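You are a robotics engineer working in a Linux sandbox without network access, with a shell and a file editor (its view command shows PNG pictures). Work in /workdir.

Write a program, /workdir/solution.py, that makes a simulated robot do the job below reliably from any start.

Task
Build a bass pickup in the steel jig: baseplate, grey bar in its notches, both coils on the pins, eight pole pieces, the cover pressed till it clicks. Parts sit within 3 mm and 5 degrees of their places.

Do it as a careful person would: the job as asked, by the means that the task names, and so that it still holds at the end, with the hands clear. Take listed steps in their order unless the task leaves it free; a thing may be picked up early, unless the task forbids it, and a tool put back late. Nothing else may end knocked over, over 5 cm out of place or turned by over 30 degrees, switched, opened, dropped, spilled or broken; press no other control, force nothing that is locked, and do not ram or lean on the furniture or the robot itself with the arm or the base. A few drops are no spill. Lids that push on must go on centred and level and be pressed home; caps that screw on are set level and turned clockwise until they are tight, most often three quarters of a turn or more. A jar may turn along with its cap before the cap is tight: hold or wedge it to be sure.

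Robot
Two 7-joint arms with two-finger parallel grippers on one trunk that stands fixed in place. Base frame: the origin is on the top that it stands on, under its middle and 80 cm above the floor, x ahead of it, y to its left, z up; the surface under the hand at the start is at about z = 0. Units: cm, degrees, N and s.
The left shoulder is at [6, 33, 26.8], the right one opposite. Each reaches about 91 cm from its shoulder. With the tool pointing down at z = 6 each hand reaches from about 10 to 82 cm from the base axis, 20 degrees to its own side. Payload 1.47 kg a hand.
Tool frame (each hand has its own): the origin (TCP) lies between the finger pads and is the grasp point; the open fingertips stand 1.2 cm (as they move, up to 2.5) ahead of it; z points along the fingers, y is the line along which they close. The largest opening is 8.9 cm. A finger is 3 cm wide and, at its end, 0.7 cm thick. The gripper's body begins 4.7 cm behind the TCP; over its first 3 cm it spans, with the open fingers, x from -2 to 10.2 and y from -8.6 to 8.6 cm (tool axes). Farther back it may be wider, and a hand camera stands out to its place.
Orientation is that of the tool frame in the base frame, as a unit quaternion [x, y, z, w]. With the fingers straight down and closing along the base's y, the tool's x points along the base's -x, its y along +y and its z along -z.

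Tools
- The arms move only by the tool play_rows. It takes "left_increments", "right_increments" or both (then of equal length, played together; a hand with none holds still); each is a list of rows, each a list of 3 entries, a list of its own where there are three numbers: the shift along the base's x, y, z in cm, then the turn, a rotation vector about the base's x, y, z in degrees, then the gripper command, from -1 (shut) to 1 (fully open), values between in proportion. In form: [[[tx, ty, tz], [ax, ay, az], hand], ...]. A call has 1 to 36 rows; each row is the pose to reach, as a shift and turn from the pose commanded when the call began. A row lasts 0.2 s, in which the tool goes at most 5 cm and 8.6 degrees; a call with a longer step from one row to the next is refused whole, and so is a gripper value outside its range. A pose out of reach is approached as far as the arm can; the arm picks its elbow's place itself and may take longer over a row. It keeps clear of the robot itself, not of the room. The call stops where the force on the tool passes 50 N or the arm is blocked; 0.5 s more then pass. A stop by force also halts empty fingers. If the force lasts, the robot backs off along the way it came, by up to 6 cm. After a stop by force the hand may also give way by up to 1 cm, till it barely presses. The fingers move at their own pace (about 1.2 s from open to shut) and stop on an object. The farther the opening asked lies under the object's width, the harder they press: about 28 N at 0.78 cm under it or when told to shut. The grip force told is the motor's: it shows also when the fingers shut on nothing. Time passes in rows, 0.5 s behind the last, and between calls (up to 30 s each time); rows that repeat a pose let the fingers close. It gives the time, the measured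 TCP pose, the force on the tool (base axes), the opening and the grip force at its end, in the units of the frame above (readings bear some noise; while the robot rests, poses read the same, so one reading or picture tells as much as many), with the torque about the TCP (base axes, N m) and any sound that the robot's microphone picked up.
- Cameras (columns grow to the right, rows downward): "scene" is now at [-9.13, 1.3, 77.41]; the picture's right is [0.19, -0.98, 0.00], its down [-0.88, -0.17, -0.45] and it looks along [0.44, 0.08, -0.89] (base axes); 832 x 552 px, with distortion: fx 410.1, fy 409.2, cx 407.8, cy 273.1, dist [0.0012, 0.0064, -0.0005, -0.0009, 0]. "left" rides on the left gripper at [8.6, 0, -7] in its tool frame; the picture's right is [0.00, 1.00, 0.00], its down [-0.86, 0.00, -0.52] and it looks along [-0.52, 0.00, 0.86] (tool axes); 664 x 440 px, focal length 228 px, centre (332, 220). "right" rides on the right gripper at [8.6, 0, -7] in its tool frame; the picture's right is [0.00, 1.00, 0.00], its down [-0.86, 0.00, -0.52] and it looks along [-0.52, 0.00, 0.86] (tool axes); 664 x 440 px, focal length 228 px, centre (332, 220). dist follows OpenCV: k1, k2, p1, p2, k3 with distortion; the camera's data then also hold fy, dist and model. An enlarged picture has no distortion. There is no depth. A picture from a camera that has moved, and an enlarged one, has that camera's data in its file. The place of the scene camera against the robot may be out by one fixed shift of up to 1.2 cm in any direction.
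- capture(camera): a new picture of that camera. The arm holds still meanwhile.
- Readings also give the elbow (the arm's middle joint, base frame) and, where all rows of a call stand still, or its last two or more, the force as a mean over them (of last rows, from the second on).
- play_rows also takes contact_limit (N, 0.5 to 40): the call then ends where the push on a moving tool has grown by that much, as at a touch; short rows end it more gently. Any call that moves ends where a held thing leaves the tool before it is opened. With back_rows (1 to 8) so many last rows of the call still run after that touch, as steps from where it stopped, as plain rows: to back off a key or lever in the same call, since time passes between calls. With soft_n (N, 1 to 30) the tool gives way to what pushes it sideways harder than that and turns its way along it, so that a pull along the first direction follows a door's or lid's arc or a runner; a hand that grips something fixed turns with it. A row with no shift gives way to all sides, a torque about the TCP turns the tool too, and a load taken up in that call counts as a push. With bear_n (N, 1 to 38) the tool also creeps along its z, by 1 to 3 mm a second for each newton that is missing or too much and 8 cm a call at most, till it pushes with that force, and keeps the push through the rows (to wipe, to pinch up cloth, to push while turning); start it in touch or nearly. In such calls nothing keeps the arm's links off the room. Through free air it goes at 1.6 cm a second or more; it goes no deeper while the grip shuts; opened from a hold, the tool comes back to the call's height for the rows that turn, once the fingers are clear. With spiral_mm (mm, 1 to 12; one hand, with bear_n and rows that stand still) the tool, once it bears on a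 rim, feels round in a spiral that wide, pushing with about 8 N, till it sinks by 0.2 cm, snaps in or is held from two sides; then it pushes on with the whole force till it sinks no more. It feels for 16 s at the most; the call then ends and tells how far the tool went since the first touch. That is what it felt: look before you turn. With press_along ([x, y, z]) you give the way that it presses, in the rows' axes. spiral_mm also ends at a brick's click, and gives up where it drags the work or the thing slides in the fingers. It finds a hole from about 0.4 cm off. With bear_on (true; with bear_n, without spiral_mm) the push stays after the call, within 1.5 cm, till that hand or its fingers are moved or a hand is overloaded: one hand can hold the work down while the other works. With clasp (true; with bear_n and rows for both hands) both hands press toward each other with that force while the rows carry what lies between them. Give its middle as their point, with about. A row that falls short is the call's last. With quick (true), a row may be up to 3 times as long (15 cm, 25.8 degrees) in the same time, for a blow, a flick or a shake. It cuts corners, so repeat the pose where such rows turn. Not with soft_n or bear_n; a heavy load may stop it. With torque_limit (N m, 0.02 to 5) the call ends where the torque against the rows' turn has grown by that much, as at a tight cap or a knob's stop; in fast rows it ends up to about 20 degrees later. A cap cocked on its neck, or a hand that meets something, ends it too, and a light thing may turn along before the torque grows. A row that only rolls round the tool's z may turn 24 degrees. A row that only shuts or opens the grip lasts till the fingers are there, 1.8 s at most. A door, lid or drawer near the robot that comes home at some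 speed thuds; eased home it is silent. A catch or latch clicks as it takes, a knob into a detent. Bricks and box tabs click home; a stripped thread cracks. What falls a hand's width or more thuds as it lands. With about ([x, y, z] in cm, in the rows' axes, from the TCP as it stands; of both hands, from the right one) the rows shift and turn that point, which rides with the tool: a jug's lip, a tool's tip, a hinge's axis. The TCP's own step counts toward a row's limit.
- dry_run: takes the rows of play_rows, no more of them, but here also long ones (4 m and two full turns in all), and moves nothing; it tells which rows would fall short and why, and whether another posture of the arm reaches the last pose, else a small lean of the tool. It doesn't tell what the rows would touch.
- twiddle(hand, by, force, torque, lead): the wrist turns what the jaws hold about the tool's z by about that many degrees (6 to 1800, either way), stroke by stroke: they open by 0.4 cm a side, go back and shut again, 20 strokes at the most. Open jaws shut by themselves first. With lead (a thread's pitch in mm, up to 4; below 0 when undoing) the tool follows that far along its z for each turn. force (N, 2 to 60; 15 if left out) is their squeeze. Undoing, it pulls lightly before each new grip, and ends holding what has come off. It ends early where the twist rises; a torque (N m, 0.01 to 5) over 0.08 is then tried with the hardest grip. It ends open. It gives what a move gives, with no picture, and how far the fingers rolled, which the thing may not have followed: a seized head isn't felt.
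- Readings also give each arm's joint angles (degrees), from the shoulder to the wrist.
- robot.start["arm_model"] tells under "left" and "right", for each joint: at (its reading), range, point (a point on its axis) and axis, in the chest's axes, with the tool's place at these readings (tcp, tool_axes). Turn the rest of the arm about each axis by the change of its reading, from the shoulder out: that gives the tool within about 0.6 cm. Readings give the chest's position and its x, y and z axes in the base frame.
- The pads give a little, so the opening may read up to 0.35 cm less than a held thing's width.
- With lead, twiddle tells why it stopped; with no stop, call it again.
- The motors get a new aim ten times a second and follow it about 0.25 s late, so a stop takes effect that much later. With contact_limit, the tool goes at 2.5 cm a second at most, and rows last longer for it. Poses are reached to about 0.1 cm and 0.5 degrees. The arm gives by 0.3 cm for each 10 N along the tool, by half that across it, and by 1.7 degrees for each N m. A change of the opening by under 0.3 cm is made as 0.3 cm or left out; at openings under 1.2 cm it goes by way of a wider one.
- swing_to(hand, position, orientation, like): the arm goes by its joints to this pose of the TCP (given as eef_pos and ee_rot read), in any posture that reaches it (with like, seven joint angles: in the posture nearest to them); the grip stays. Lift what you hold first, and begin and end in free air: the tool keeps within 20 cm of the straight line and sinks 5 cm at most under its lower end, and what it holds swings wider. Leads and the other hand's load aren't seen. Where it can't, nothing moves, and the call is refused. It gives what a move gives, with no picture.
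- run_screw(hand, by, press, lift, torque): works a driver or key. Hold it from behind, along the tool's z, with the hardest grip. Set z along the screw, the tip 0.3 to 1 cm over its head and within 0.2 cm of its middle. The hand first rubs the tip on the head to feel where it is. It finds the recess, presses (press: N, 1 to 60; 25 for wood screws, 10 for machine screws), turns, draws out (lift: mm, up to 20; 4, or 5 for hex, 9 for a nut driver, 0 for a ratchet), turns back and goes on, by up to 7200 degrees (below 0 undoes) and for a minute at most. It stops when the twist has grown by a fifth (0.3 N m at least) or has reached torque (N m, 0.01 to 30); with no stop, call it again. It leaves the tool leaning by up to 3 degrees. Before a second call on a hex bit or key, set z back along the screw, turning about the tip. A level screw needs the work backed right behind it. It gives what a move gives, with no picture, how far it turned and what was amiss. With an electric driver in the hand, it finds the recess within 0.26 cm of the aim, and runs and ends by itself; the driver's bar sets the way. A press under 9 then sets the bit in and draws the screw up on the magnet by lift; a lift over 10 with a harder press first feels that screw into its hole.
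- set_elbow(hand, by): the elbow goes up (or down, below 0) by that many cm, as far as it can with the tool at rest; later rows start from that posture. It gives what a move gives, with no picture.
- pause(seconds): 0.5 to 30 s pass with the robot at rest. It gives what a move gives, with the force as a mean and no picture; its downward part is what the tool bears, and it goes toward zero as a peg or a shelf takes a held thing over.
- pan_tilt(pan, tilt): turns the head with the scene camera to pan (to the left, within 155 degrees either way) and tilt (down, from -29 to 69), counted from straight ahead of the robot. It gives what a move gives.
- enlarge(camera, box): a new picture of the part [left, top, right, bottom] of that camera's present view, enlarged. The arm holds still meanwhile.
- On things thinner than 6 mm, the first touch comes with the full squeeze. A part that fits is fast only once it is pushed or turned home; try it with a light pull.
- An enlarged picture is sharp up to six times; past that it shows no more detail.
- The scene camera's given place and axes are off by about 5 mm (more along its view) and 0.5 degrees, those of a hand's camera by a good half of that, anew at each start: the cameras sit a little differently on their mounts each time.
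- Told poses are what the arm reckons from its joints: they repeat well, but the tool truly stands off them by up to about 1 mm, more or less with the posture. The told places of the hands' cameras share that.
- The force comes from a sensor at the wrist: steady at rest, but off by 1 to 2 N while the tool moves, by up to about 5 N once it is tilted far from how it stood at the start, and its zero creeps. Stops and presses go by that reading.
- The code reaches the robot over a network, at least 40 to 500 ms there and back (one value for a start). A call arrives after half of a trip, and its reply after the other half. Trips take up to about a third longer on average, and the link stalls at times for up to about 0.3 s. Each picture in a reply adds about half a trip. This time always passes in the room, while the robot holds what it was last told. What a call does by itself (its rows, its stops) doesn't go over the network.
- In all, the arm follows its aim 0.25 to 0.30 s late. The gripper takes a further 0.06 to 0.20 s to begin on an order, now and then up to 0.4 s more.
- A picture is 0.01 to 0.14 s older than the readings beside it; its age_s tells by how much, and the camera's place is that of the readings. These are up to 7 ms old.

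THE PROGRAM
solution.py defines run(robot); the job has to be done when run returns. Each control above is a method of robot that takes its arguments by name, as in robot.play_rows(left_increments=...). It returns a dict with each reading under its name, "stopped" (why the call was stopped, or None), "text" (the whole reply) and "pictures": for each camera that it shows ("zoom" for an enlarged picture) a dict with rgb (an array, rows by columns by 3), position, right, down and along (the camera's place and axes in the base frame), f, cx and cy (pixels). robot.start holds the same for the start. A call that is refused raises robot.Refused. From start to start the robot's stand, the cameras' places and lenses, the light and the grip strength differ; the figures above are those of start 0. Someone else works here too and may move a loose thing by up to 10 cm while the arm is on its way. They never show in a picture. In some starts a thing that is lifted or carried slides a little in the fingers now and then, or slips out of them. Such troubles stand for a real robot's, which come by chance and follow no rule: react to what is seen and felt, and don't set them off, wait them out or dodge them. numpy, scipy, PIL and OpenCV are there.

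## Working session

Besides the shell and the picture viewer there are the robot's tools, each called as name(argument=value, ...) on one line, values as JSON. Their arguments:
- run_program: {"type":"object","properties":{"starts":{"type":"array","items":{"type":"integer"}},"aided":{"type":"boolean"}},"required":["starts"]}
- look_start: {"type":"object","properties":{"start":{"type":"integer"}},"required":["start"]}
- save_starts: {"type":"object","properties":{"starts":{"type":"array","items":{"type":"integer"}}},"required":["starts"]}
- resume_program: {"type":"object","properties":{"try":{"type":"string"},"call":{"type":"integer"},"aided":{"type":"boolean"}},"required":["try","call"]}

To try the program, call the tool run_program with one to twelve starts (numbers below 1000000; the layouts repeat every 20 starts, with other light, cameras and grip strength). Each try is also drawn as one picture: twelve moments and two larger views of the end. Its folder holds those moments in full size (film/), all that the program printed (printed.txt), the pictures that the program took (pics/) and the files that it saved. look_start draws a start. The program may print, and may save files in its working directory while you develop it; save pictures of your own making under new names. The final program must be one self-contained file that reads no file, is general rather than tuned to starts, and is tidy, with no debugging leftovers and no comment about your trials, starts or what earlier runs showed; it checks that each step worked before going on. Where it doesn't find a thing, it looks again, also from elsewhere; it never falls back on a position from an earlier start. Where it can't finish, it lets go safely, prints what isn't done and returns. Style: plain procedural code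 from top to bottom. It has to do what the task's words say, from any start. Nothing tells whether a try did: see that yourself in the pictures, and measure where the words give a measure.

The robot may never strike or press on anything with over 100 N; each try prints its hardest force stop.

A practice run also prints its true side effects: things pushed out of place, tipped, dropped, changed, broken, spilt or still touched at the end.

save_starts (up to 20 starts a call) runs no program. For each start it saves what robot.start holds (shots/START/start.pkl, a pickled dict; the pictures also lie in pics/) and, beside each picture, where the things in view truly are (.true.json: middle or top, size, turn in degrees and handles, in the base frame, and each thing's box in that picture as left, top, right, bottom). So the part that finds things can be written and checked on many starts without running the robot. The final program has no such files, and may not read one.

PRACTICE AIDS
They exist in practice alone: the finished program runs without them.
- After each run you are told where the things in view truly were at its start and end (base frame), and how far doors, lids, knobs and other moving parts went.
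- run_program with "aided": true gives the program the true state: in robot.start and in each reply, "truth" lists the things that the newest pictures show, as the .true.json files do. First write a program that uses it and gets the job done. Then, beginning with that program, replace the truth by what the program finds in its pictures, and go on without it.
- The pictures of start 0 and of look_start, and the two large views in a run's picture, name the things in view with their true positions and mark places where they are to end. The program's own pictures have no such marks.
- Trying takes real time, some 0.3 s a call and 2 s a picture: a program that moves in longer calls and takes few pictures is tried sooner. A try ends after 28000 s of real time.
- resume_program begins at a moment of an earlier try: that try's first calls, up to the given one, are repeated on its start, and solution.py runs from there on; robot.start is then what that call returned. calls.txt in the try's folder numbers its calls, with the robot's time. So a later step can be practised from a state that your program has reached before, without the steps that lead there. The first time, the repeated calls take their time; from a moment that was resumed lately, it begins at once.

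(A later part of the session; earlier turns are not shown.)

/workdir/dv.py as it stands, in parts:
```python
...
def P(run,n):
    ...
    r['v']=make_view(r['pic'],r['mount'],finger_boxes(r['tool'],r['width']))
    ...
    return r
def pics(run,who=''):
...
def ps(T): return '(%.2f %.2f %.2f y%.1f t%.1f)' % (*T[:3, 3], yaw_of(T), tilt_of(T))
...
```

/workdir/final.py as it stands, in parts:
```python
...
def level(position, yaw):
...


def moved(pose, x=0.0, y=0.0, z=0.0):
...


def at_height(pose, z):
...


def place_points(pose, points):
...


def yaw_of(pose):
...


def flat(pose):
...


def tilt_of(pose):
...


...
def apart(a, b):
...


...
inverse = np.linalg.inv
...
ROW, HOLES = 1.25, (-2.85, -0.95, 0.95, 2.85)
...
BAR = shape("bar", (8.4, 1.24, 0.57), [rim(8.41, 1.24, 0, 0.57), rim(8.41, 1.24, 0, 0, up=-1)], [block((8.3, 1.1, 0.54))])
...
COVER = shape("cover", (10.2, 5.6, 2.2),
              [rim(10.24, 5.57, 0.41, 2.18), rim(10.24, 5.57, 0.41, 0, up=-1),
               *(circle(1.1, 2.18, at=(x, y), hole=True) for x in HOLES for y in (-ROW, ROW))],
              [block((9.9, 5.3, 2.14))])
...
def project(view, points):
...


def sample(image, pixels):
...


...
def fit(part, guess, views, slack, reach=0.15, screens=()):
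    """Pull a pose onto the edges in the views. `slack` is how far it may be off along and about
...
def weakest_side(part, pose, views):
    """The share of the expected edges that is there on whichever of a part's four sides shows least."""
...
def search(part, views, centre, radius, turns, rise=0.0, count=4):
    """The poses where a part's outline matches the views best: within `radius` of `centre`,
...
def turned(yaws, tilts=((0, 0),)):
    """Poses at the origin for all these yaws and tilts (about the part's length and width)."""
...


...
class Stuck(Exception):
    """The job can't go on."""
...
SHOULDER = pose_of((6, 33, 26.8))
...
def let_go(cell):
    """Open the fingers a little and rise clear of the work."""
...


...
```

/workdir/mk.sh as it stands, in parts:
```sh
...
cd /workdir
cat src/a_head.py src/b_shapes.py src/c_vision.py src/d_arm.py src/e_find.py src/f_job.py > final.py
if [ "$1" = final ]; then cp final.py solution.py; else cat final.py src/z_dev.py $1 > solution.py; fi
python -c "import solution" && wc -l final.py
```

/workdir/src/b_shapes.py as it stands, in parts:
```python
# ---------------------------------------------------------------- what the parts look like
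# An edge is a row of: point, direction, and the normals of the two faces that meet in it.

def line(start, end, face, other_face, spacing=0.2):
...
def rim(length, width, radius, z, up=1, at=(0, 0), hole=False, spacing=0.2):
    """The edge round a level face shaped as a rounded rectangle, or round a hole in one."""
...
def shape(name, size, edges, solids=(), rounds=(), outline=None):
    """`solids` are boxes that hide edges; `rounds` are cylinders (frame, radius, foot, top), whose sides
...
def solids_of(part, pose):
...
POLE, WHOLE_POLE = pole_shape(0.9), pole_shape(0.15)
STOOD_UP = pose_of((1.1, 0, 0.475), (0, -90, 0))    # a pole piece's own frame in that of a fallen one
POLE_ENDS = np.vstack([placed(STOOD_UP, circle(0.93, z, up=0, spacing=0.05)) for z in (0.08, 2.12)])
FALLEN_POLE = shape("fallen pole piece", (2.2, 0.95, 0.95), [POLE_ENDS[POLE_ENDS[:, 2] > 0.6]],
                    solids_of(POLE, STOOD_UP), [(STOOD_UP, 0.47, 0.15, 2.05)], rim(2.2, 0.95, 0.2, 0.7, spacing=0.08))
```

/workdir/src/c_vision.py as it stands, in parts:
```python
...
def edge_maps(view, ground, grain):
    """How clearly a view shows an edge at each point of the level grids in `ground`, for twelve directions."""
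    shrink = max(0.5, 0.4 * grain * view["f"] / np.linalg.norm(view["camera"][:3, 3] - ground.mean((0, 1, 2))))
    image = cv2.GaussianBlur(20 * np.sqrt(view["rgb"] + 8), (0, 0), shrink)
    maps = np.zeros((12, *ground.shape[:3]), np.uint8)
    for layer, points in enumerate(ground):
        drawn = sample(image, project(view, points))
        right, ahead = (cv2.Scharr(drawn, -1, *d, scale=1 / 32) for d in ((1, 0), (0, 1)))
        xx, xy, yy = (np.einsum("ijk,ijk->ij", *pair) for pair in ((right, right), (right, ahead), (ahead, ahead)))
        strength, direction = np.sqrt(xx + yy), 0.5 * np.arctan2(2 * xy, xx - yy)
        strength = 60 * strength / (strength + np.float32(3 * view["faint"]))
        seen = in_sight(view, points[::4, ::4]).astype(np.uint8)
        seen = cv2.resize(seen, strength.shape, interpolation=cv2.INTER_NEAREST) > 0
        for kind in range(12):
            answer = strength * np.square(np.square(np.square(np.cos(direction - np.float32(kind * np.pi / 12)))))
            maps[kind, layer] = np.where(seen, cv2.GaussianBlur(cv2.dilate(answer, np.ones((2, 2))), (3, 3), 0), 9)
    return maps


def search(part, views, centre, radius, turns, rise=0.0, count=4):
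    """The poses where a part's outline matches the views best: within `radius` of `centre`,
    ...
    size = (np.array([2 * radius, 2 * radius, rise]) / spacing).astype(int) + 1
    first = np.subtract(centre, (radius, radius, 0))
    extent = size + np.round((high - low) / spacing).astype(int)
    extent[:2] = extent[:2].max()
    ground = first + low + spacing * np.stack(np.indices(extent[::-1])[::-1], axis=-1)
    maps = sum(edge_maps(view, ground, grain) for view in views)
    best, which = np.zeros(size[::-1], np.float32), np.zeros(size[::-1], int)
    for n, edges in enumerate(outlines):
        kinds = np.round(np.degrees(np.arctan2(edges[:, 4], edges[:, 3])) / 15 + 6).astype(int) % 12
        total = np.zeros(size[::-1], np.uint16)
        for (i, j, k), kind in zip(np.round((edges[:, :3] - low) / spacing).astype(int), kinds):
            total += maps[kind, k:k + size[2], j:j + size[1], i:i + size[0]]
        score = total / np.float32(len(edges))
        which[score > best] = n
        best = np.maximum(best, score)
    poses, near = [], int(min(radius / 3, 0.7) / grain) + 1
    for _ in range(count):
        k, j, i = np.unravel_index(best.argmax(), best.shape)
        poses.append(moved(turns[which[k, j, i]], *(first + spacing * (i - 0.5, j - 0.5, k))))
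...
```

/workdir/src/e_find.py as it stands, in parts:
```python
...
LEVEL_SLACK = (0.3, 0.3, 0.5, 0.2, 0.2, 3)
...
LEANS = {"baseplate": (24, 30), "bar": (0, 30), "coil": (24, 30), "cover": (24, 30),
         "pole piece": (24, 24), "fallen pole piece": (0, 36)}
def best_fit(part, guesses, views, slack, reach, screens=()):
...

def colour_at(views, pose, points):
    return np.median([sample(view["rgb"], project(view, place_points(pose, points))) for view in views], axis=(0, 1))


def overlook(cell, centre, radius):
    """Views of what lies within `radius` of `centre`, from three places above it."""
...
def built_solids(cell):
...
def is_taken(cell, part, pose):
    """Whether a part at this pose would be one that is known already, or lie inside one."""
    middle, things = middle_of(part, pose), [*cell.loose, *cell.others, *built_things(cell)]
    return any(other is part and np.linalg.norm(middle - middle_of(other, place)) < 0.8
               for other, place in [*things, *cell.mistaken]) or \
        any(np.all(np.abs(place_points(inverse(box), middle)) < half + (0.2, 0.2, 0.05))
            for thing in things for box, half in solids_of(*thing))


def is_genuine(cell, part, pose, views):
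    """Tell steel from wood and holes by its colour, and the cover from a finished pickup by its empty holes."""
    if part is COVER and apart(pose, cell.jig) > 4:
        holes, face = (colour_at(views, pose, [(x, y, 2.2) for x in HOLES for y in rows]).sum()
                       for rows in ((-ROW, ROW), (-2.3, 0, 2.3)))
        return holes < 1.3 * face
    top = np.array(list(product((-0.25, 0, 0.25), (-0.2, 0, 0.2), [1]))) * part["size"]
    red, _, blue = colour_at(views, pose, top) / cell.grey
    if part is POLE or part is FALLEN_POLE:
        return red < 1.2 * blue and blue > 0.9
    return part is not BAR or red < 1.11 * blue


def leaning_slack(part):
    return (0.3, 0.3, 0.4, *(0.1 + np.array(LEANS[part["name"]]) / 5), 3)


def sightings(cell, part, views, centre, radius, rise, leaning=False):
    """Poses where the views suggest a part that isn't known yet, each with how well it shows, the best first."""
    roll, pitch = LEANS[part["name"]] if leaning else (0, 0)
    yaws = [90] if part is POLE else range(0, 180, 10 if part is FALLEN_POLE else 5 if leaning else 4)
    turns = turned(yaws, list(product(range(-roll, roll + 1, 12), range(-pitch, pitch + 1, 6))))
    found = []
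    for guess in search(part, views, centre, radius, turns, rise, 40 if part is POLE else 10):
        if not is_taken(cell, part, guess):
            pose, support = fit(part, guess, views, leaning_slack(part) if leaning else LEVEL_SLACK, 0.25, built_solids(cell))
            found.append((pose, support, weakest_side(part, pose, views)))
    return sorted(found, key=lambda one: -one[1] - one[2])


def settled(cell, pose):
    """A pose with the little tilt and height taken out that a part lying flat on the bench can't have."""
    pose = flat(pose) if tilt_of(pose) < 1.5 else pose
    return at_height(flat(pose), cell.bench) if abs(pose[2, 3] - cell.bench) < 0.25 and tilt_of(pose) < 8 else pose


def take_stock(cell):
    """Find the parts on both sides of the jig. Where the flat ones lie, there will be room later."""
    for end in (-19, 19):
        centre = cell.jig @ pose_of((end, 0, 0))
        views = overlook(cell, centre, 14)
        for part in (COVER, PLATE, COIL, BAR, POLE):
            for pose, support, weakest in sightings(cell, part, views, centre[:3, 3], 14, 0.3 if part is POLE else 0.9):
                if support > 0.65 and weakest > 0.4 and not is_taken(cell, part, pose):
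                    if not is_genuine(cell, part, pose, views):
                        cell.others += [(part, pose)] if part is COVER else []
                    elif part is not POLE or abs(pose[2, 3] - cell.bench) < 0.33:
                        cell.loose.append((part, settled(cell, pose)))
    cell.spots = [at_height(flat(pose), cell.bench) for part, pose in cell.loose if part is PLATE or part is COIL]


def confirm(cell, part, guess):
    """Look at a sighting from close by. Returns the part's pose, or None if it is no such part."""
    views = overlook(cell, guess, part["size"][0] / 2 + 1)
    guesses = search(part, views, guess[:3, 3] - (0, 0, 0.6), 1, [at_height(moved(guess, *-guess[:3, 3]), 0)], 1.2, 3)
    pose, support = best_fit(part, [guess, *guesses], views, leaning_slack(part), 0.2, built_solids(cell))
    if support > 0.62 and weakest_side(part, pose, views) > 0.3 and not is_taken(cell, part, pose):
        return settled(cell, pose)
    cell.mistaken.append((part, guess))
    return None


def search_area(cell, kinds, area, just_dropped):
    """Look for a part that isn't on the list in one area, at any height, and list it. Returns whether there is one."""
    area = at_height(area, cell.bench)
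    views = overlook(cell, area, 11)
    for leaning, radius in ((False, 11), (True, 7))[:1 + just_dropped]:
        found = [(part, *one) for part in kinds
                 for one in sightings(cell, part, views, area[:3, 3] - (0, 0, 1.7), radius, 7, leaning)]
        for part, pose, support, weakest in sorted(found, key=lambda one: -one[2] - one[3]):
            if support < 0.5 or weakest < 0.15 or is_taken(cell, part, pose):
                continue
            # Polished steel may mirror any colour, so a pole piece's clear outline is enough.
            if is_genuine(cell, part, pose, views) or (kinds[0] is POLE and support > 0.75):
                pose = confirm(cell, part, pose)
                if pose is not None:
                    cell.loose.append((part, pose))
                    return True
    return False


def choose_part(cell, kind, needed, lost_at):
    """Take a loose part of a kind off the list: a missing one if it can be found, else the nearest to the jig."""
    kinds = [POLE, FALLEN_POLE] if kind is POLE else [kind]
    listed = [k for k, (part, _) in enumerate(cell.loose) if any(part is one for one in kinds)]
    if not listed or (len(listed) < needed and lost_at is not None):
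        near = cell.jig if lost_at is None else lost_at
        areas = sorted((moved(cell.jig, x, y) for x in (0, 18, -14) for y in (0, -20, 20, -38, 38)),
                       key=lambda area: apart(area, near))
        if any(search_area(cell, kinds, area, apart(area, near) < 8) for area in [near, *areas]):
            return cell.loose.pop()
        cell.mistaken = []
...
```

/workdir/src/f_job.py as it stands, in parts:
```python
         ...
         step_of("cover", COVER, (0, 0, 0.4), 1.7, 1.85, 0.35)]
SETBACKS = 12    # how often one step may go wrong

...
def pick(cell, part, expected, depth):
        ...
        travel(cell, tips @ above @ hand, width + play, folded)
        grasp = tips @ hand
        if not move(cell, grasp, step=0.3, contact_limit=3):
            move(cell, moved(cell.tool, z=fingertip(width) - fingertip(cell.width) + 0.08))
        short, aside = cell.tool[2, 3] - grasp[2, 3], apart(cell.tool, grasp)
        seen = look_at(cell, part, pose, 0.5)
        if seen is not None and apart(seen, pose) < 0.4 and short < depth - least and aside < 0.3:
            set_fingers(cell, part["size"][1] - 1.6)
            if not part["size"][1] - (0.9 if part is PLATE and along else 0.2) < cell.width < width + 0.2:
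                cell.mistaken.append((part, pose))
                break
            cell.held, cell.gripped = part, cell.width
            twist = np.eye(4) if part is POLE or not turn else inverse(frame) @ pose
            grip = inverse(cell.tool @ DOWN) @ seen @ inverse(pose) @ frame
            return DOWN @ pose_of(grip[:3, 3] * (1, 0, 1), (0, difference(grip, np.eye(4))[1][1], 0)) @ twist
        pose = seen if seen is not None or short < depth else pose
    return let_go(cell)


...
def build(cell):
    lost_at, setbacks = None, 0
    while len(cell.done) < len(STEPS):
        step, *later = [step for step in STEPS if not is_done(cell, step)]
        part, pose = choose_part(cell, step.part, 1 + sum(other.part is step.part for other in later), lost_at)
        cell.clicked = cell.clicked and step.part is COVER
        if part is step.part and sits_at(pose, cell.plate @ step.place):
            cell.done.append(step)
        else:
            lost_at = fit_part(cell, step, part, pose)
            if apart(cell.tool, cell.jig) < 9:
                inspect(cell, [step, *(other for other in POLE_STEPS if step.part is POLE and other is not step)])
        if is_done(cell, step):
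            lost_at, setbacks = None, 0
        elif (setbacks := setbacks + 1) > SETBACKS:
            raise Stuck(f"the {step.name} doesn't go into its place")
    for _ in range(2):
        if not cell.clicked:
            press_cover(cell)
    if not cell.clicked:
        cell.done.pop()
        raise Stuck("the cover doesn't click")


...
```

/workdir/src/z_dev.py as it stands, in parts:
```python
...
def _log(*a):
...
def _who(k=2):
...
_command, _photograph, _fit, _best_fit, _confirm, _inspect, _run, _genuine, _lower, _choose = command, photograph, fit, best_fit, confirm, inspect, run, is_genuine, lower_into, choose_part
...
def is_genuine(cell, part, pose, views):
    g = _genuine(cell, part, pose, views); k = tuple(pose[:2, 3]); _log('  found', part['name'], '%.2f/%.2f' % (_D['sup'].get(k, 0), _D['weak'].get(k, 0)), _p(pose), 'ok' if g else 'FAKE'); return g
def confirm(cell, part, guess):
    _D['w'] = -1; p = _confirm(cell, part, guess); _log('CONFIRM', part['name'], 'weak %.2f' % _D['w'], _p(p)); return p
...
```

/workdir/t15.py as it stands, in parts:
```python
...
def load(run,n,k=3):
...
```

View /workdir/v/a.png

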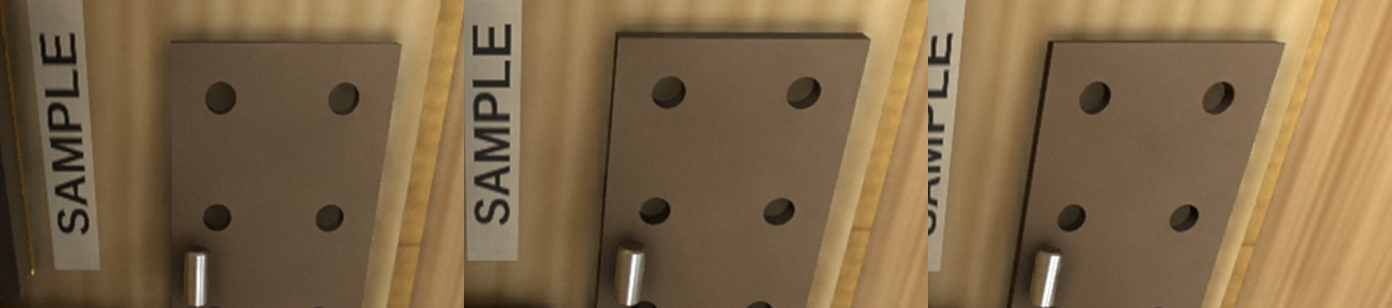

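```bash
cd /workdir && cat > t21.py <<'E'
from t15 import *
import re
def cases():
    out=[]
    for d in sorted(glob.glob('runs/02[2-9]_start*'))+sorted(glob.glob('runs/0[3-9]*_start*')):
        run=os.path.basename(d); sa=cf=None
        for l in open(d+'/log.txt'):
            if ' PIC ' in l and 'search_area' in l: sa=int(l.split()[2])-2
            if ' PIC ' in l and 'confirm' in l: cf=int(l.split()[2])-2
            if 'CONFIRM fallen' in l and 'None' not in l:
                x,y,z,yaw=map(float,re.search(r'\((\S+) (\S+) (\S+) y(\S+)',l).groups()); p=level((x,y,z),yaw)
                if not any(o[0][3:]==run[3:] and apart(o[3],p)<.5 for o in out): out.append((run,sa,cf,p))
    out+=[('027_start26',n,None,level((23.3,4.24,1.62),90)) for n in (74,80,86)]+[('027_start26',204,None,level((25.8,-5.35,2.42),89))]
    return out
def crop(v,p,R=2.2,n=90):
    g=np.stack(np.meshgrid(np.linspace(-R,R,n),np.linspace(-R,R,n))+(np.full((n,n),.7),) if False else [*np.meshgrid(np.linspace(-R,R,n),np.linspace(R,-R,n)),np.full((n,n),.7)],-1)
    return sample(v['rgb'],project(v,place_points(p,g))).astype(np.uint8)[:,:,::-1]
if __name__=='__main__':
  rows=[]
  for run,sa,cf,p in cases():
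    print(run,sa,cf,ps(p))
    ims=[crop(P(run,n+i)['v'],p) if n else np.zeros((90,90,3),np.uint8) for n in (sa,cf) for i in range(3)]
    rows.append(np.hstack(ims))
  while len(rows)%2: rows.append(rows[0]*0)
  cv2.imwrite('v/a.png',np.hstack([np.vstack(rows[:len(rows)//2]),np.vstack(rows[len(rows)//2:])]))
E
python t21.py
```

```text
023_start0 8 11 (27.24 -1.85 1.60 y92.7 t0.0)
025_start0 25 28 (24.28 -0.89 1.60 y35.6 t0.0)
026_start0 15 18 (28.23 -4.85 1.60 y1.8 t0.0)
026_start0 31 34 (30.30 7.21 5.81 y172.4 t0.0)
026_start0 67 70 (5.21 14.25 0.03 y88.3 t0.0)
026_start0 82 85 (6.65 14.49 0.07 y90.1 t0.0)
027_start26 168 171 (23.24 4.24 1.62 y90.2 t0.0)
027_start26 74 None (23.30 4.24 1.62 y90.0 t0.0)
027_start26 80 None (23.30 4.24 1.62 y90.0 t0.0)
027_start26 86 None (23.30 4.24 1.62 y90.0 t0.0)
027_start26 204 None (25.80 -5.35 2.42 y89.0 t0.0)
```

View /workdir/v/a.png

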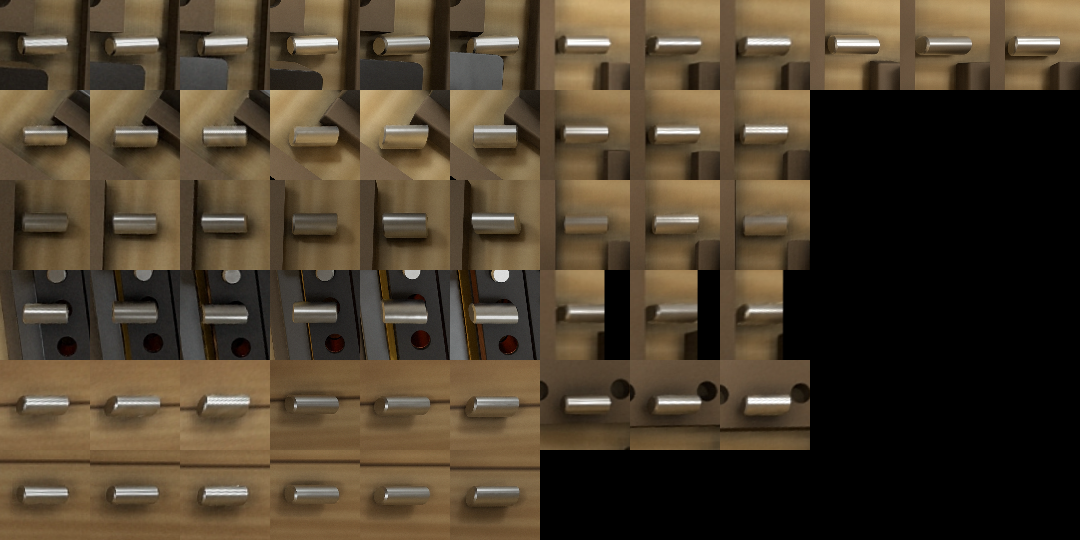

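```bash
cd /workdir && python - <<'E'
s=open('src/c_vision.py').read()
s=s.replace('''    """How clearly a view shows an edge at each point of the level grids in `ground`, for twelve directions."""''','''    """How clearly a view shows an edge at each point of the level grids in `ground`, for twelve
    directions, and last how much bluer than its surroundings the point is, as bare steel is."""''')
s=s.replace("maps = np.zeros((12, *ground","maps = np.zeros((13, *ground")
s=s.replace('''    return maps


def search''','''        narrow, wide = (cv2.GaussianBlur(drawn[..., 2], (0, 0), blur / grain) for blur in (0.2, 0.8))
        maps[12, layer] = seen * np.clip(1.2 * (narrow - wide), 0, 60)
    return maps


def search''')
s=s.replace('''.astype(int) % 12
''','''.astype(int) % 12
        kinds[~edges[:, 3:6].any(1)] = 12
''')
open('src/c_vision.py','w').write(s)
s=open('src/b_shapes.py').read()
s=s.replace('''FALLEN_POLE = shape("fallen pole piece", (2.2, 0.95, 0.95), [POLE_ENDS[POLE_ENDS[:, 2] > 0.6]],
                    solids_of(POLE, STOOD_UP), [(STOOD_UP, 0.47, 0.15, 2.05)], rim(2.2, 0.95, 0.2, 0.7, spacing=0.08))''','''GLEAM = np.array([(x, 0, 0.9, 0, 0, 0, 0, 0, 1, 0, 0, 1) for x in np.linspace(-0.95, 0.95, 45)])
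FALLEN_POLE = shape("fallen pole piece", (2.2, 0.95, 0.95), [POLE_ENDS[POLE_ENDS[:, 2] > 0.6]], solids_of(POLE, STOOD_UP),
                    [(STOOD_UP, 0.47, 0.15, 2.05)], np.vstack([rim(2.2, 0.95, 0.2, 0.7, spacing=0.08), GLEAM]))''')
s=s.replace("normals of the two faces that meet in it.","normals of the two faces that meet in it.\n# A row without a direction is a point where bare steel gleams.")
open('src/b_shapes.py','w').write(s)
E
cat > t22.py <<'E'
from t21 import *
def blue(V,pose,xs,ys,z): 
    pts=np.array(list(product(xs,ys,[z])))
    return np.array([sample(v['rgb'],project(v,place_points(pose,pts))).mean(0) for v in V]).mean(0)
def feats(V,pose,c):
    L=np.linspace(-.8,.8,5); W=np.linspace(-.25,.25,7)
    top=blue(V,pose,L,W,.85); around=[blue(V,pose,L,[y],.5)[2] for y in (-.95,.95)]+[blue(V,pose,[x],W,.85)[2] for x in (-1.5,1.5)]
    halves=[blue(V,pose,[x],W,.85)[2] for x in (-.7,0,.7)]
    return 'b %.2f r/b %.2f contrast %.2f even %.2f'%(top[2]/c.grey[2],top[0]/top[2]/(c.grey[0]/c.grey[2]),top[2]/max(around),min(halves)/max(around))
C=cases()
jobs=[(r,sa,p) for r,sa,cf,p in C]+[('027_start26',n,None) for n in pics('027_start26','search_area')[::3] if n>200 and n<260]
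for run,sa,p in jobs[int(sys.argv[1])::2]:
    V,c,ce=load(run,sa)
    F=sightings(c,FALLEN_POLE,V,np.array((*ce[:2,3],c.bench-1.7)),11,7,0)
    o=[]
    for k,(pose,s,w) in enumerate(F):
        true=p is not None and apart(pose,p)<.7
        f=feats(V,pose,c)
        if (true or float(f.split()[-1])>1.05) and not is_taken(c,FALLEN_POLE,pose): o.append('   %s #%d %.2f/%.2f %s %s'%('TRUE' if true else '    ',k,s,w,ps(pose),f))
    print(run,sa,'\n'+'\n'.join(o),flush=True)
E
(python t22.py 0 > v/o0.txt & python t22.py 1 > v/o1.txt; wait); cat v/o0.txt v/o1.txt | grep -v "^$"
```

```text
023_start0 8 
   TRUE #0 0.63/0.36 (27.27 -1.85 1.52 y97.3 t0.0) b 2.49 r/b 1.00 contrast 2.04 even 1.89
   TRUE #1 0.54/0.24 (26.98 -1.27 0.27 y91.5 t0.0) b 2.56 r/b 0.99 contrast 1.99 even 1.98
        #2 0.39/0.23 (27.13 -2.56 2.59 y91.8 t0.0) b 2.32 r/b 1.00 contrast 1.90 even 1.66
026_start0 15 
   TRUE #0 0.66/0.42 (28.21 -4.91 1.69 y1.0 t0.0) b 1.43 r/b 1.11 contrast 1.43 even 1.32
   TRUE #1 0.57/0.29 (28.30 -5.20 2.81 y-0.4 t0.0) b 1.34 r/b 1.13 contrast 1.39 even 1.28
026_start0 67 
   TRUE #0 0.66/0.19 (5.38 14.00 0.36 y87.2 t0.0) b 2.47 r/b 0.99 contrast 1.90 even 1.80
   TRUE #1 0.64/0.21 (5.32 14.11 0.20 y87.7 t0.0) b 2.47 r/b 0.99 contrast 1.92 even 1.80
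027_start26 168 
        #1 0.44/0.29 (22.76 5.12 0.26 y90.0 t0.0) b 1.73 r/b 1.07 contrast 1.65 even 1.63
   TRUE #2 0.40/0.21 (23.23 3.89 2.34 y89.8 t0.0) b 1.83 r/b 1.03 contrast 1.79 even 1.77
        #3 0.46/0.08 (25.73 -5.28 2.28 y89.3 t0.0) b 1.32 r/b 1.15 contrast 2.23 even 2.13
027_start26 80 
027_start26 204 
   TRUE #3 0.51/0.16 (25.76 -5.37 2.55 y88.9 t0.0) b 1.72 r/b 1.03 contrast 2.91 even 2.82
        #4 0.47/0.21 (25.29 -4.47 1.01 y88.9 t0.0) b 1.53 r/b 1.04 contrast 2.50 even 2.46
027_start26 204 
        #3 0.51/0.16 (25.76 -5.37 2.55 y88.9 t0.0) b 1.72 r/b 1.03 contrast 2.91 even 2.82
        #4 0.47/0.21 (25.29 -4.47 1.01 y88.9 t0.0) b 1.53 r/b 1.04 contrast 2.50 even 2.46
027_start26 216 
        #0 0.54/0.31 (25.27 -5.40 2.51 y89.1 t0.0) b 1.59 r/b 1.00 contrast 2.34 even 2.30
        #1 0.38/0.27 (25.02 -6.25 3.73 y90.2 t0.0) b 1.37 r/b 1.09 contrast 2.17 even 1.37
027_start26 231 
027_start26 248 
027_start26 254 
        #0 0.47/0.00 (46.36 29.17 0.33 y100.1 t0.0) b 1.37 r/b 1.35 contrast 1.65 even 1.17
025_start0 25 
   TRUE #0 0.79/0.48 (24.28 -0.88 1.63 y35.1 t0.0) b 2.00 r/b 1.09 contrast 1.69 even 1.60
   TRUE #1 0.75/0.47 (24.28 -0.84 1.57 y34.7 t0.0) b 2.00 r/b 1.09 contrast 1.69 even 1.59
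        #3 0.42/0.00 (30.02 -10.58 2.63 y-0.2 t0.0) b 1.74 r/b 1.16 contrast 1.27 even 1.11
        #6 0.28/0.00 (30.35 -10.48 0.77 y-0.0 t0.0) b 2.10 r/b 1.13 contrast 1.53 even 1.58
026_start0 31 
   TRUE #0 0.68/0.47 (30.30 7.24 5.81 y171.3 t0.0) b 1.72 r/b 1.01 contrast 1.69 even 1.68
        #2 0.50/0.27 (30.27 6.26 6.96 y170.9 t0.0) b 1.28 r/b 0.99 contrast 1.52 even 1.35
026_start0 82 
   TRUE #0 0.51/0.34 (6.67 14.57 -0.17 y90.1 t0.0) b 2.23 r/b 1.01 contrast 1.83 even 1.79
027_start26 74 
   TRUE #0 0.46/0.14 (22.77 4.15 2.00 y89.5 t0.0) b 1.03 r/b 1.33 contrast 1.13 even 1.05
   TRUE #2 0.42/0.04 (22.84 4.56 0.16 y89.3 t0.0) b 1.46 r/b 1.10 contrast 1.30 even 1.06
027_start26 86 
027_start26 201 
027_start26 213 
027_start26 219 
027_start26 234 
        #0 0.56/0.17 (42.02 29.39 3.81 y91.4 t0.0) b 1.40 r/b 1.44 contrast 1.28 even 1.19
        #1 0.63/0.10 (42.68 29.38 3.26 y91.2 t0.0) b 1.43 r/b 1.43 contrast 1.30 even 1.20
        #2 0.61/0.09 (43.24 29.38 2.79 y90.0 t0.0) b 1.45 r/b 1.42 contrast 1.33 even 1.24
        #3 0.55/0.13 (43.93 29.36 2.22 y89.5 t0.0) b 1.47 r/b 1.41 contrast 1.35 even 1.26
        #4 0.48/0.00 (46.65 29.27 -0.10 y90.8 t0.0) b 1.52 r/b 1.36 contrast 1.44 even 1.29
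        #5 0.46/0.01 (45.00 29.32 1.30 y90.2 t0.0) b 1.49 r/b 1.40 contrast 1.39 even 1.27
        #6 0.45/0.00 (45.84 29.30 0.59 y90.6 t0.0) b 1.50 r/b 1.38 contrast 1.45 even 1.31
        #7 0.43/0.00 (40.89 29.26 4.78 y91.2 t0.0) b 1.39 r/b 1.47 contrast 1.27 even 1.20
        #8 0.42/0.00 (40.10 29.21 5.45 y90.3 t0.0) b 1.20 r/b 1.61 contrast 1.07 even 1.15
027_start26 251 
027_start26 257 /workdir/t22.py:9: RuntimeWarning: invalid value encountered in scalar divide
  return 'b %.2f r/b %.2f contrast %.2f even %.2f'%(top[2]/c.grey[2],top[0]/top[2]/(c.grey[0]/c.grey[2]),top[2]/max(around),min(halves)/max(around))
```

```bash
cd /workdir && cat > t23.py <<'E'
from t21 import *
exec(open('t22.py').read().split('C=cases()')[0].split('\n',1)[1])
import warnings; warnings.simplefilter('ignore')
for run,sa,cf,p in cases():
    V,c,ce=load(run,sa); print(run,sa,'survey ',feats(V,p,c))
    G=search(FALLEN_POLE,V,np.array((*ce[:2,3],c.bench-1.7)),11,turned(range(0,180,10)),7,10)
    print('    ',[(k,np.round((g-p)[:3,3],1).tolist(),feats(V,g,c).split()[-1]) for k,g in enumerate(G) if apart(g,p)<1.6][:4])
    if cf:
        V,c,ce=load(run,cf); print('              close  ',feats(V,p,c))
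        G=search(FALLEN_POLE,V,p[:3,3]+(.3,.4,-1.5),1.5,turned(yaw_of(p)+np.array([-13,-3,7])),3,5)
        for g in G:
            q,s=fit(FALLEN_POLE,g,V,leaning_slack(FALLEN_POLE),.2); print('        %.2f/%.2f'%(s,weakest_side(FALLEN_POLE,q,V)),np.round((g-p)[:3,3],2),np.round((q-p)[:3,3],2))
E
python t23.py
```

```text
023_start0 8 survey  b 2.64 r/b 0.99 contrast 2.06 even 2.01
     [(0, [-0.0, 0.1, -0.1], '1.95'), (1, [-0.3, 0.7, -1.7], '1.83'), (2, [-0.1, -0.8, 1.2], '1.81')]
              close   b 2.60 r/b 1.00 contrast 1.91 even 1.81
        0.76/0.81 [-0.04  0.06 -0.06] [ 0.   -0.    0.04]
        0.39/0.17 [-0.28  0.7  -0.86] [-0.3   0.69 -0.74]
        0.58/0.58 [-0.04 -0.58  0.74] [-0.03 -0.27  0.48]
        0.45/0.27 [-0.52  1.34 -1.5 ] [-0.43  1.28 -1.25]
        0.33/0.12 [-0.2  -0.58 -0.54] [-0.29 -0.61 -0.55]
025_start0 25 survey  b 1.98 r/b 1.10 contrast 1.69 even 1.61
     [(0, [0.0, 0.0, -0.1], '1.47'), (1, [-0.1, 0.7, -1.7], '0.76')]
              close   b 2.06 r/b 1.12 contrast 1.32 even 1.25
        0.90/0.70 [ 0.04  0.06 -0.06] [0.01 0.01 0.08]
        0.70/0.60 [ 0.04 -0.58  0.74] [ 0.04 -0.16  0.33]
        0.54/0.35 [ 0.04  0.7  -0.86] [ 0.08  0.35 -0.39]
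        0.36/0.20 [-0.6   0.86 -1.5 ] [-0.45  0.82 -1.24]
        0.42/0.07 [0.68 0.3  0.1 ] [0.57 0.35 0.18]
026_start0 15 survey  b 1.52 r/b 1.08 contrast 1.52 even 1.43
     [(0, [-0.1, 0.1, -0.2], '1.48'), (6, [0.1, -0.4, 1.4], '1.29')]
              close   b 1.59 r/b 1.06 contrast 1.43 even 1.39
        0.85/0.74 [-0.04  0.06 -0.06] [-0.01  0.15  0.04]
        0.54/0.01 [-0.36  0.7  -1.02] [-0.46  0.7  -1.03]
        0.57/0.34 [ 0.04 -0.58  0.74] [ 0.03 -0.37  0.39]
        0.45/0.06 [ 0.28  0.7  -1.02] [ 0.25  0.69 -0.98]
        0.53/0.06 [-0.68  0.06 -0.22] [-0.48  0.03 -0.1 ]
026_start0 31 survey  b 1.78 r/b 1.00 contrast 1.75 even 1.71
     [(0, [-0.0, 0.0, -0.2], '1.86'), (1, [-0.1, 0.7, -1.9], '1.14'), (2, [-0.0, -0.8, 1.1], '1.62'), (3, [-0.9, 0.1, -0.2], '0.31')]
              close   b 2.09 r/b 0.99 contrast 2.33 even 2.27
        0.88/0.80 [-0.04 -0.1  -0.06] [ 0. -0.  0.]
        0.52/0.34 [-0.28  0.54 -1.02] [-0.19  0.46 -0.82]
        0.51/0.38 [ 0.12 -0.74  0.74] [ 0.14 -0.54  0.62]
        0.37/0.04 [-0.68 -0.1  -0.06] [-0.84  0.15 -0.46]
        0.46/0.05 [-0.92  0.54 -1.02] [-0.95  0.57 -0.93]
026_start0 67 survey  b 2.55 r/b 0.97 contrast 1.99 even 1.92
     [(0, [-0.1, 0.1, -0.1], '1.98'), (2, [0.2, -0.7, 1.0], '1.83')]
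              close   b 1.78 r/b 1.04 contrast 1.65 even 1.57
        0.82/0.77 [-0.12  0.3  -0.38] [-0.01  0.01 -0.02]
        0.61/0.64 [-0.12 -0.34  0.42] [-0.06 -0.28  0.35]
        0.43/0.46 [-0.2   0.94 -1.18] [-0.14  0.78 -0.89]
        0.31/0.09 [-0.04 -0.98  0.42] [-0.01 -0.71  0.18]
        0.28/0.12 [-0.2  -0.34 -0.86] [-0.17 -0.42 -0.78]
026_start0 82 survey  b 2.35 r/b 0.99 contrast 1.91 even 1.89
     [(0, [-0.1, 0.1, -0.2], '2.01')]
              close   b 1.78 r/b 1.05 contrast 1.42 even 1.37
        0.84/0.75 [-0.12  0.22 -0.22] [-0.  0.  0.]
        0.62/0.61 [-0.12 -0.42  0.58] [-0.05 -0.31  0.39]
        0.41/0.42 [-0.28  0.86 -1.02] [-0.25  0.74 -0.93]
        0.28/0.14 [-0.12 -1.06  0.74] [-0.09 -1.03  0.85]
        0.31/0.09 [-0.2  -0.42 -0.7 ] [-0.22 -0.41 -0.72]
027_start26 168 survey  b 1.79 r/b 1.03 contrast 1.86 even 1.83
     [(1, [-0.3, 0.5, -0.8], '1.79'), (3, [-0.1, -0.3, 0.7], '1.72')]
              close   b 1.73 r/b 1.04 contrast 1.73 even 1.69
        0.89/0.86 [-0.12  0.14 -0.06] [0.   0.   0.09]
        0.52/0.36 [-0.2   0.78 -0.7 ] [-0.07  0.55 -0.49]
        0.74/0.77 [-0.12 -0.5   0.74] [-0.03 -0.03  0.13]
        0.45/0.34 [-0.12  1.42 -1.5 ] [-0.18  1.56 -1.54]
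        0.44/0.12 [-0.12 -0.5  -0.54] [-0.01 -0.47 -0.18]
027_start26 74 survey  b 1.48 r/b 1.12 contrast 1.85 even 1.82
     [(0, [-0.4, 0.1, -0.0], '1.75'), (5, [-0.4, 0.5, -1.7], '1.41')]
027_start26 80 survey  b 1.07 r/b 1.27 contrast 1.31 even 1.28
     []
027_start26 86 survey  b 1.12 r/b 1.13 contrast 1.37 even 1.38
     []
027_start26 204 survey  b 1.65 r/b 1.06 contrast 2.85 even 2.77
     [(0, [-0.1, 0.2, -0.1], '2.90'), (2, [-0.4, 1.0, -1.4], '2.50')]
```

```bash
cd /workdir && python - <<'E'
s=open('src/e_find.py').read()
a=s.index('def is_genuine'); b=s.index('def settled')
s=s[:a]+'''def is_genuine(cell, part, pose, views):
    """Tell a part from its look-alikes: the cover from a finished pickup by its empty holes, and steel by its colour."""
    def patch(xs, ys, z):
        return colour_at(views, pose, list(product(xs, ys, [z])), np.mean if part is FALLEN_POLE else np.median) / cell.grey

    if part is COVER and apart(pose, cell.jig) > 4:
        return patch(HOLES, (-ROW, ROW), 2.2).sum() < 1.3 * patch(HOLES, (-2.3, 0, 2.3), 2.2).sum()
    if part is FALLEN_POLE:
        along, across = np.linspace(-0.8, 0.8, 5), np.linspace(-0.25, 0.25, 7)
        red, _, blue = patch(along, across, 0.85)
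        around = [patch(along, [side * 0.95], 0.5)[2] for side in (-1, 1)] + [patch([end * 1.5], across, 0.85)[2] for end in (-1, 1)]
        return red < 1.3 * blue and min(patch([x], across, 0.85)[2] for x in (-0.7, 0, 0.7)) > 1.15 * max(around)
    length, width, height = part["size"]
    red, _, blue = patch((-length / 4, 0, length / 4), (-width / 5, 0, width / 5), height)
    if part is POLE:
        return blue > 0.9 and (red < 1.2 * blue or tilt_of(pose) > 10)    # leaning, it mirrors the room
    return part is not BAR or red < 1.11 * blue


def leaning_slack(part):
    return (0.3, 0.3, 0.4, *(0.1 + np.array(LEANS[part["name"]]) / 5), 3)


def shows(part, pose, support, views, clearly):
    """Whether at least the share `clearly` of a part's edges is there, and some on each of its sides."""
    return support > clearly and weakest_side(part, pose, views) > clearly - 0.33


def sightings(cell, part, views, centre, radius, rise, clearly, leaning=False):
    """Poses where the views suggest a part that isn't known yet, the best first."""
    roll, pitch = LEANS[part["name"]] if leaning else (0, 0)
    yaws = [90] if part is POLE else range(0, 180, 10 if part is FALLEN_POLE else 5 if leaning else 4)
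    turns = turned(yaws, list(product(range(-roll, roll + 1, 12), range(-pitch, pitch + 1, 6))))
    guesses = search(part, views, centre, radius, turns, rise, 40 if part is POLE or part is FALLEN_POLE else 10)
    guesses = [guess for guess in guesses if not is_taken(cell, part, guess)]
    if part is FALLEN_POLE:    # from afar, its edges are too faint to be measured
        return guesses
    found = [fit(part, guess, views, leaning_slack(part) if leaning else LEVEL_SLACK, 0.25, built_solids(cell)) for guess in guesses]
    return [pose for pose, support in sorted(found, key=lambda one: -one[1]) if shows(part, pose, support, views, clearly)]


'''+s[b:]
s=s.replace('''def colour_at(views, pose, points):
    return np.median([''','''def colour_at(views, pose, points, average=np.median):
    return average([''')
s=s.replace('''            for pose, support, weakest in sightings(cell, part, views, centre[:3, 3], 14, 0.3 if part is POLE else 0.9):
                if support > 0.65 and weakest > 0.4 and not is_taken(cell, part, pose):
                    if not is_genuine(cell, part, pose, views):
                        cell.others += [(part, pose)] if part is COVER else []
                    elif part is not POLE or abs(pose[2, 3] - cell.bench) < 0.33:
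                        cell.loose.append((part, settled(cell, pose)))
''','''            for pose in sightings(cell, part, views, centre[:3, 3], 14, 0.3 if part is POLE else 0.9, 0.68):
                if is_taken(cell, part, pose):
                    continue
                if not is_genuine(cell, part, pose, views):
                    cell.others += [(part, pose)] if part is COVER else []
                elif part is not POLE or abs(pose[2, 3] - cell.bench) < 0.33:
                    cell.loose.append((part, settled(cell, pose)))
''')
a=s.index('def confirm'); 
s=s[:a]+'''def confirm(cell, part, guess):
    """Look at a sighting from close by. Returns the part's pose, or None if it is no such part."""
    views = overlook(cell, guess, part["size"][0] / 2 + 1.5)
    turns = turned(yaw_of(guess) + np.array([-10, 0, 10] if part is FALLEN_POLE else [0]))
    turns = [turn @ inverse(flat(guess)) @ guess for turn in turns]
    guesses = search(part, views, guess[:3, 3] - (0, 0, 1.5), 1.5, turns, 3)
    pose, support = best_fit(part, [guess, *guesses], views, leaning_slack(part), 0.2, built_solids(cell))
    if shows(part, pose, support, views, 0.55 if part is FALLEN_POLE else 0.62) and \\
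            is_genuine(cell, part, pose, views) and not is_taken(cell, part, pose):
        return settled(cell, pose)
    cell.mistaken.append((part, guess))
    return None


def search_area(cell, kinds, area, just_dropped):
    """Look for a part that isn't on the list in one area, at any height, and list it. Returns whether there is one."""
    area = at_height(area, cell.bench)
    views = overlook(cell, area, 11)
    for (leaning, radius), part in product(((False, 11), (True, 7))[:1 + just_dropped], kinds):
        for guess in sightings(cell, part, views, area[:3, 3] - (0, 0, 1.7), radius, 7, 0.5, leaning):
            if not is_taken(cell, part, guess) and is_genuine(cell, part, guess, views):
                pose = confirm(cell, part, guess)
                if pose is not None:
                    cell.loose.append((part, pose))
                    return True
    return False


def choose_part(cell, kind, needed, lost_at):
    """Take a loose part of a kind off the list: a missing one if it can be found, else the nearest to the jig."""
    kinds = [FALLEN_POLE, POLE] if kind is POLE else [kind]
    listed = [k for k, (part, _) in enumerate(cell.loose) if any(part is one for one in kinds)]
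    if not listed or (len(listed) < needed and lost_at is not None):
        near = cell.jig if lost_at is None else lost_at
        for xs, ys in (((0, 18, -14), (0, -20, 20, -38, 38)), ((-7, 8), (-10, 10, -28, 28))):
            areas = sorted((moved(cell.jig, x, y) for x in xs for y in ys), key=lambda area: apart(area, near))
            if any(search_area(cell, kinds, area, apart(area, near) < 12) for area in [near, *areas]):
                return cell.loose.pop()
            cell.mistaken = []
    if not listed:
        raise Stuck(f"no {kind['name']} can be found")
    return cell.loose.pop(min(listed, key=lambda k: apart(cell.loose[k][1], cell.jig)))
'''
open('src/e_find.py','w').write(s)
s=open('src/f_job.py').read()
s=s.replace('''< cell.width < width + 0.2:
                cell.mistaken.append((part, pose))
                break
''','''< cell.width < width + 0.2:
                break
''').replace('''        pose = seen if seen is not None or short < depth else pose
    return let_go(cell)''','''        pose = seen if seen is not None or short < depth else pose
    cell.mistaken += [] if pose is None else [(part, pose)]
    return let_go(cell)''').replace("SETBACKS = 12 ","SETBACKS = 8 ").replace("            lost_at, setbacks = None, 0\n        elif","            lost_at, setbacks, cell.mistaken = None, 0, []\n        elif")
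open('src/f_job.py','w').write(s)
s=open('src/z_dev.py').read()
s=s.replace("g = _genuine(cell, part, pose, views); k = tuple(pose[:2, 3]); _log(","g = _genuine(cell, part, pose, views); k = tuple(pose[:2, 3])\n    if g or part is not FALLEN_POLE or 'confirm' in _who(): _log(").replace("'ok' if g else 'FAKE'); return g","'ok' if g else 'FAKE')\n    return g").replace("_D['weak'].get(k, 0)","_D.get('weak', {}).get(k, 0)")
open('src/z_dev.py','w').write(s)
E
cat > t24.py <<'E'
from t21 import *
C=cases()
jobs=[(r,sa,p) for r,sa,cf,p in C]+[('027_start26',n,None) for n in pics('027_start26','search_area')[::3] if n>210 and n<300]
for run,sa,p in jobs[int(sys.argv[1])::2]:
    V,c,ce=load(run,sa); r=P(run,sa); c.loose=r['loose']; c.others=r['ignored']; o=[]
    for part in (FALLEN_POLE,POLE):
      for k,pose in enumerate(sightings(c,part,V,np.array((*ce[:2,3],c.bench-1.7)),11,7,.5)):
        if not is_taken(c,part,pose) and is_genuine(c,part,pose,V): o.append('%s%s#%d %s'%(part['name'][0],'T' if p is not None and apart(pose,p)<1.2 else '',k,np.round(pose[:3,3],1).tolist()))
    print(run,sa,np.round(ce[:2,3]),' '.join(o),flush=True)
if sys.argv[1]=='0':
    V,c,p=load('026_start0',11,2); pose=level((29.47,7.39,5.53),90)
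    for pose in sightings(c,POLE,V,np.array((29,7,c.bench-1.7)),7,7,.5,1)[:2]: print(ps(pose),colour_at(V,pose,[(0,0,2.2)])/c.grey,is_genuine(c,POLE,pose,V))
E
(python t24.py 0 > v/o0.txt 2>&1 & python t24.py 1 > v/o1.txt 2>&1; wait); cat v/o0.txt v/o1.txt | grep -v "^$" | cut -c1-260
```

```text
023_start0 8 [26. -3.] fT#0 [27.2, -1.8, 1.5] fT#1 [26.9, -1.1, -0.1] fT#2 [27.1, -2.6, 2.8]
026_start0 15 [27. -2.] fT#0 [28.1, -4.8, 1.4] fT#4 [28.3, -5.2, 3.0]
026_start0 67 [14.  8.] fT#0 [5.1, 14.3, -0.1] fT#2 [5.5, 13.5, 1.0]
027_start26 168 [26.  1.] f#0 [25.6, -5.2, 1.9] fT#1 [22.9, 4.7, 0.8] fT#3 [23.2, 3.9, 2.3] f#6 [25.8, -5.5, 3.6]
027_start26 80 [28. 14.] fT#13 [23.0, 4.3, 1.2]
027_start26 204 [28. -6.] fT#0 [25.7, -5.2, 2.3] fT#2 [25.4, -4.3, 1.0] fT#10 [25.8, -6.0, 3.6] p#11 [30.4, -7.1, -0.0]
027_start26 216 [14. -6.] f#0 [25.3, -5.3, 2.5] f#1 [25.0, -6.2, 3.6]
027_start26 231 [46. -6.] 
027_start26 248 [35. 37.] 
027_start26 254 [46. 34.] 
027_start26 260 [46. 52.] 
027_start26 266 [28. 14.] 
027_start26 272 [46. 14.] 
027_start26 278 [28. -6.] f#0 [25.6, -5.1, 1.9] f#5 [25.3, -4.2, 0.8] f#6 [25.7, -5.9, 3.4] p#12 [30.4, -7.1, -0.1]
027_start26 290 [14. -6.] f#0 [25.3, -5.5, 2.9]
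(29.47 7.39 5.53 y88.9 t25.7) [1.416 1.174 0.839] False
(29.61 7.96 5.51 y86.1 t29.7) [1.4   1.144 0.823] False
025_start0 25 [24.  0.] fT#0 [24.3, -0.9, 1.5] f#2 [30.2, -10.3, 1.2] f#3 [30.1, -10.5, 2.8] fT#14 [24.5, -1.5, 3.2]
026_start0 31 [28.  8.] fT#0 [30.3, 7.2, 5.6] fT#2 [30.3, 6.4, 6.9]
026_start0 82 [ 6. 14.] fT#0 [6.5, 14.6, -0.1] fT#26 [6.4, 13.7, 1.4]
027_start26 74 [25.  6.] fT#0 [22.9, 4.3, 1.6] fT#4 [22.9, 4.8, -0.1] fT#21 [23.4, 3.8, 3.2]
027_start26 86 [28. -6.] p#9 [30.3, -7.0, -0.2]
027_start26 213 [28. 34.] 
027_start26 219 [14. 34.] f#26 [11.5, 35.8, 5.8] f#29 [9.4, 37.1, 3.2] f#34 [12.5, 35.1, 6.9] f#37 [10.6, 36.3, 4.7] p#0 [11.5, 33.0, -1.0] p#1 [3.6, 28.1, -0.6] p#2 [9.3, 37.5, -0.3]
027_start26 234 [46. 34.] 
027_start26 251 [28. 34.] 
027_start26 257 [28. 52.] 
027_start26 263 [14. 34.] 
027_start26 269 [14. 52.] 
027_start26 275 [14. 14.] 
027_start26 287 [46. -6.] 
027_start26 293 [ 28. -24.] p#1 [30.2, -14.7, 1.6] p#2 [30.3, -15.3, 2.5]
```

```bash
cd /workdir && python - <<'E'
s=open('src/e_find.py').read()
s=s.replace('''        return blue > 0.9 and (red < 1.2 * blue or tilt_of(pose) > 10)    # leaning, it mirrors the room
''','''        return blue > 0.65 if tilt_of(pose) > 10 else blue > 0.9 and red < 1.2 * blue    # leaning, it mirrors the room
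''')
s=s.replace('''    """Whether a part at this pose would be one that is known already, or lie inside one."""
''','''    """Whether a part at this pose would be one that is known already, or lie inside one or in the arm's foot."""
''').replace('''    return any(other is part and''','''    return apart(pose, SHOULDER) < 10 or any(other is part and''')
open('src/e_find.py','w').write(s)
E
for r in 20 22 23 26; do awk '$1<85' runs/027_start$r/log.txt | grep found | awk '{printf "%s %s %s; ", $3, ($3=="pole"?$5:$4), $NF} END {print ""}' | sed 's/ ok//g'; done; grep -h "look_at<pick" runs/027_start2[023]/log.txt | grep best | awk '{n=$4; s=($5=="piece"?$6:$5); if(!(n in m)||s<m[n])m[n]=s} END {for(k in m)print k,m[k]}'; grep -h "LOWER" runs/027_start2[023]/log.txt | grep "SPIRAL\|False" | cut -c1-120
```

```text
cover 0.87/0.77; cover 0.75/0.68 FAKE; bar 0.95/0.48 FAKE; pole 0.87/0.78; pole 0.86/0.77; pole 0.85/0.76; pole 0.84/0.73; pole 0.84/0.73; pole 0.83/0.70; pole 0.82/0.71; pole 0.78/0.71; baseplate 0.84/0.81; coil 0.98/0.96; coil 0.94/0.91; bar 0.88/0.69; 
cover 0.91/0.86; cover 0.81/0.73 FAKE; bar 0.92/0.56 FAKE; bar 0.74/0.44 FAKE; pole 0.88/0.82; pole 0.86/0.78; pole 0.87/0.77; pole 0.84/0.76; pole 0.85/0.75; pole 0.80/0.72; pole 0.81/0.68; pole 0.78/0.68; baseplate 0.86/0.84; coil 0.99/0.98; coil 0.95/0.93; bar 0.91/0.89; 
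cover 0.88/0.82; cover 0.73/0.55 FAKE; bar 0.66/0.47 FAKE; pole 0.85/0.75; pole 0.83/0.71; pole 0.82/0.71; pole 0.83/0.70; pole 0.81/0.69; pole 0.82/0.68; pole 0.81/0.64; pole 0.77/0.64; baseplate 0.81/0.76; coil 0.95/0.93; coil 0.94/0.91; bar 0.85/0.74; bar 0.72/0.52 FAKE; 
cover 0.87/0.77; cover 0.78/0.68 FAKE; bar 0.96/0.65 FAKE; pole 0.86/0.80; pole 0.86/0.76; pole 0.86/0.75; pole 0.85/0.75; pole 0.84/0.73; pole 0.84/0.72; pole 0.82/0.70; pole 0.79/0.72; baseplate 0.86/0.83; coil 0.97/0.95; coil 0.96/0.94; bar 0.89/0.83; 
pole 0.92
cover 0.90
coil 0.90
bar 0.92
baseplate 0.90
411 LOWER pole piece 4 True off [-0.01  0.14  0.53] SPIRAL from [ 0.03 -0.02  1.79]
576 LOWER cover True off [-0.09 -0.04  0.05] SPIRAL from [ 0.09 -0.1   1.86]
186 LOWER bar True off [ 0.03  0.19 -0.08] SPIRAL from [ 0.05 -0.13  0.52]
243 LOWER second coil False off [ 0.12 -0.02  1.37] 
258 LOWER second coil True off [ 0.04 -0.01  0.47] SPIRAL from [0.06 0.05 0.76]
351 LOWER pole piece 3 True off [0.2  0.29 0.65] SPIRAL from [ 0.06 -0.04  1.8 ]
382 LOWER pole piece 4 True off [-0.01 -0.09  0.5 ] SPIRAL from [ 0.06 -0.03  1.76]
506 LOWER cover True off [0.13 0.03 0.26] SPIRAL from [ 0.08 -0.03  1.77]
```

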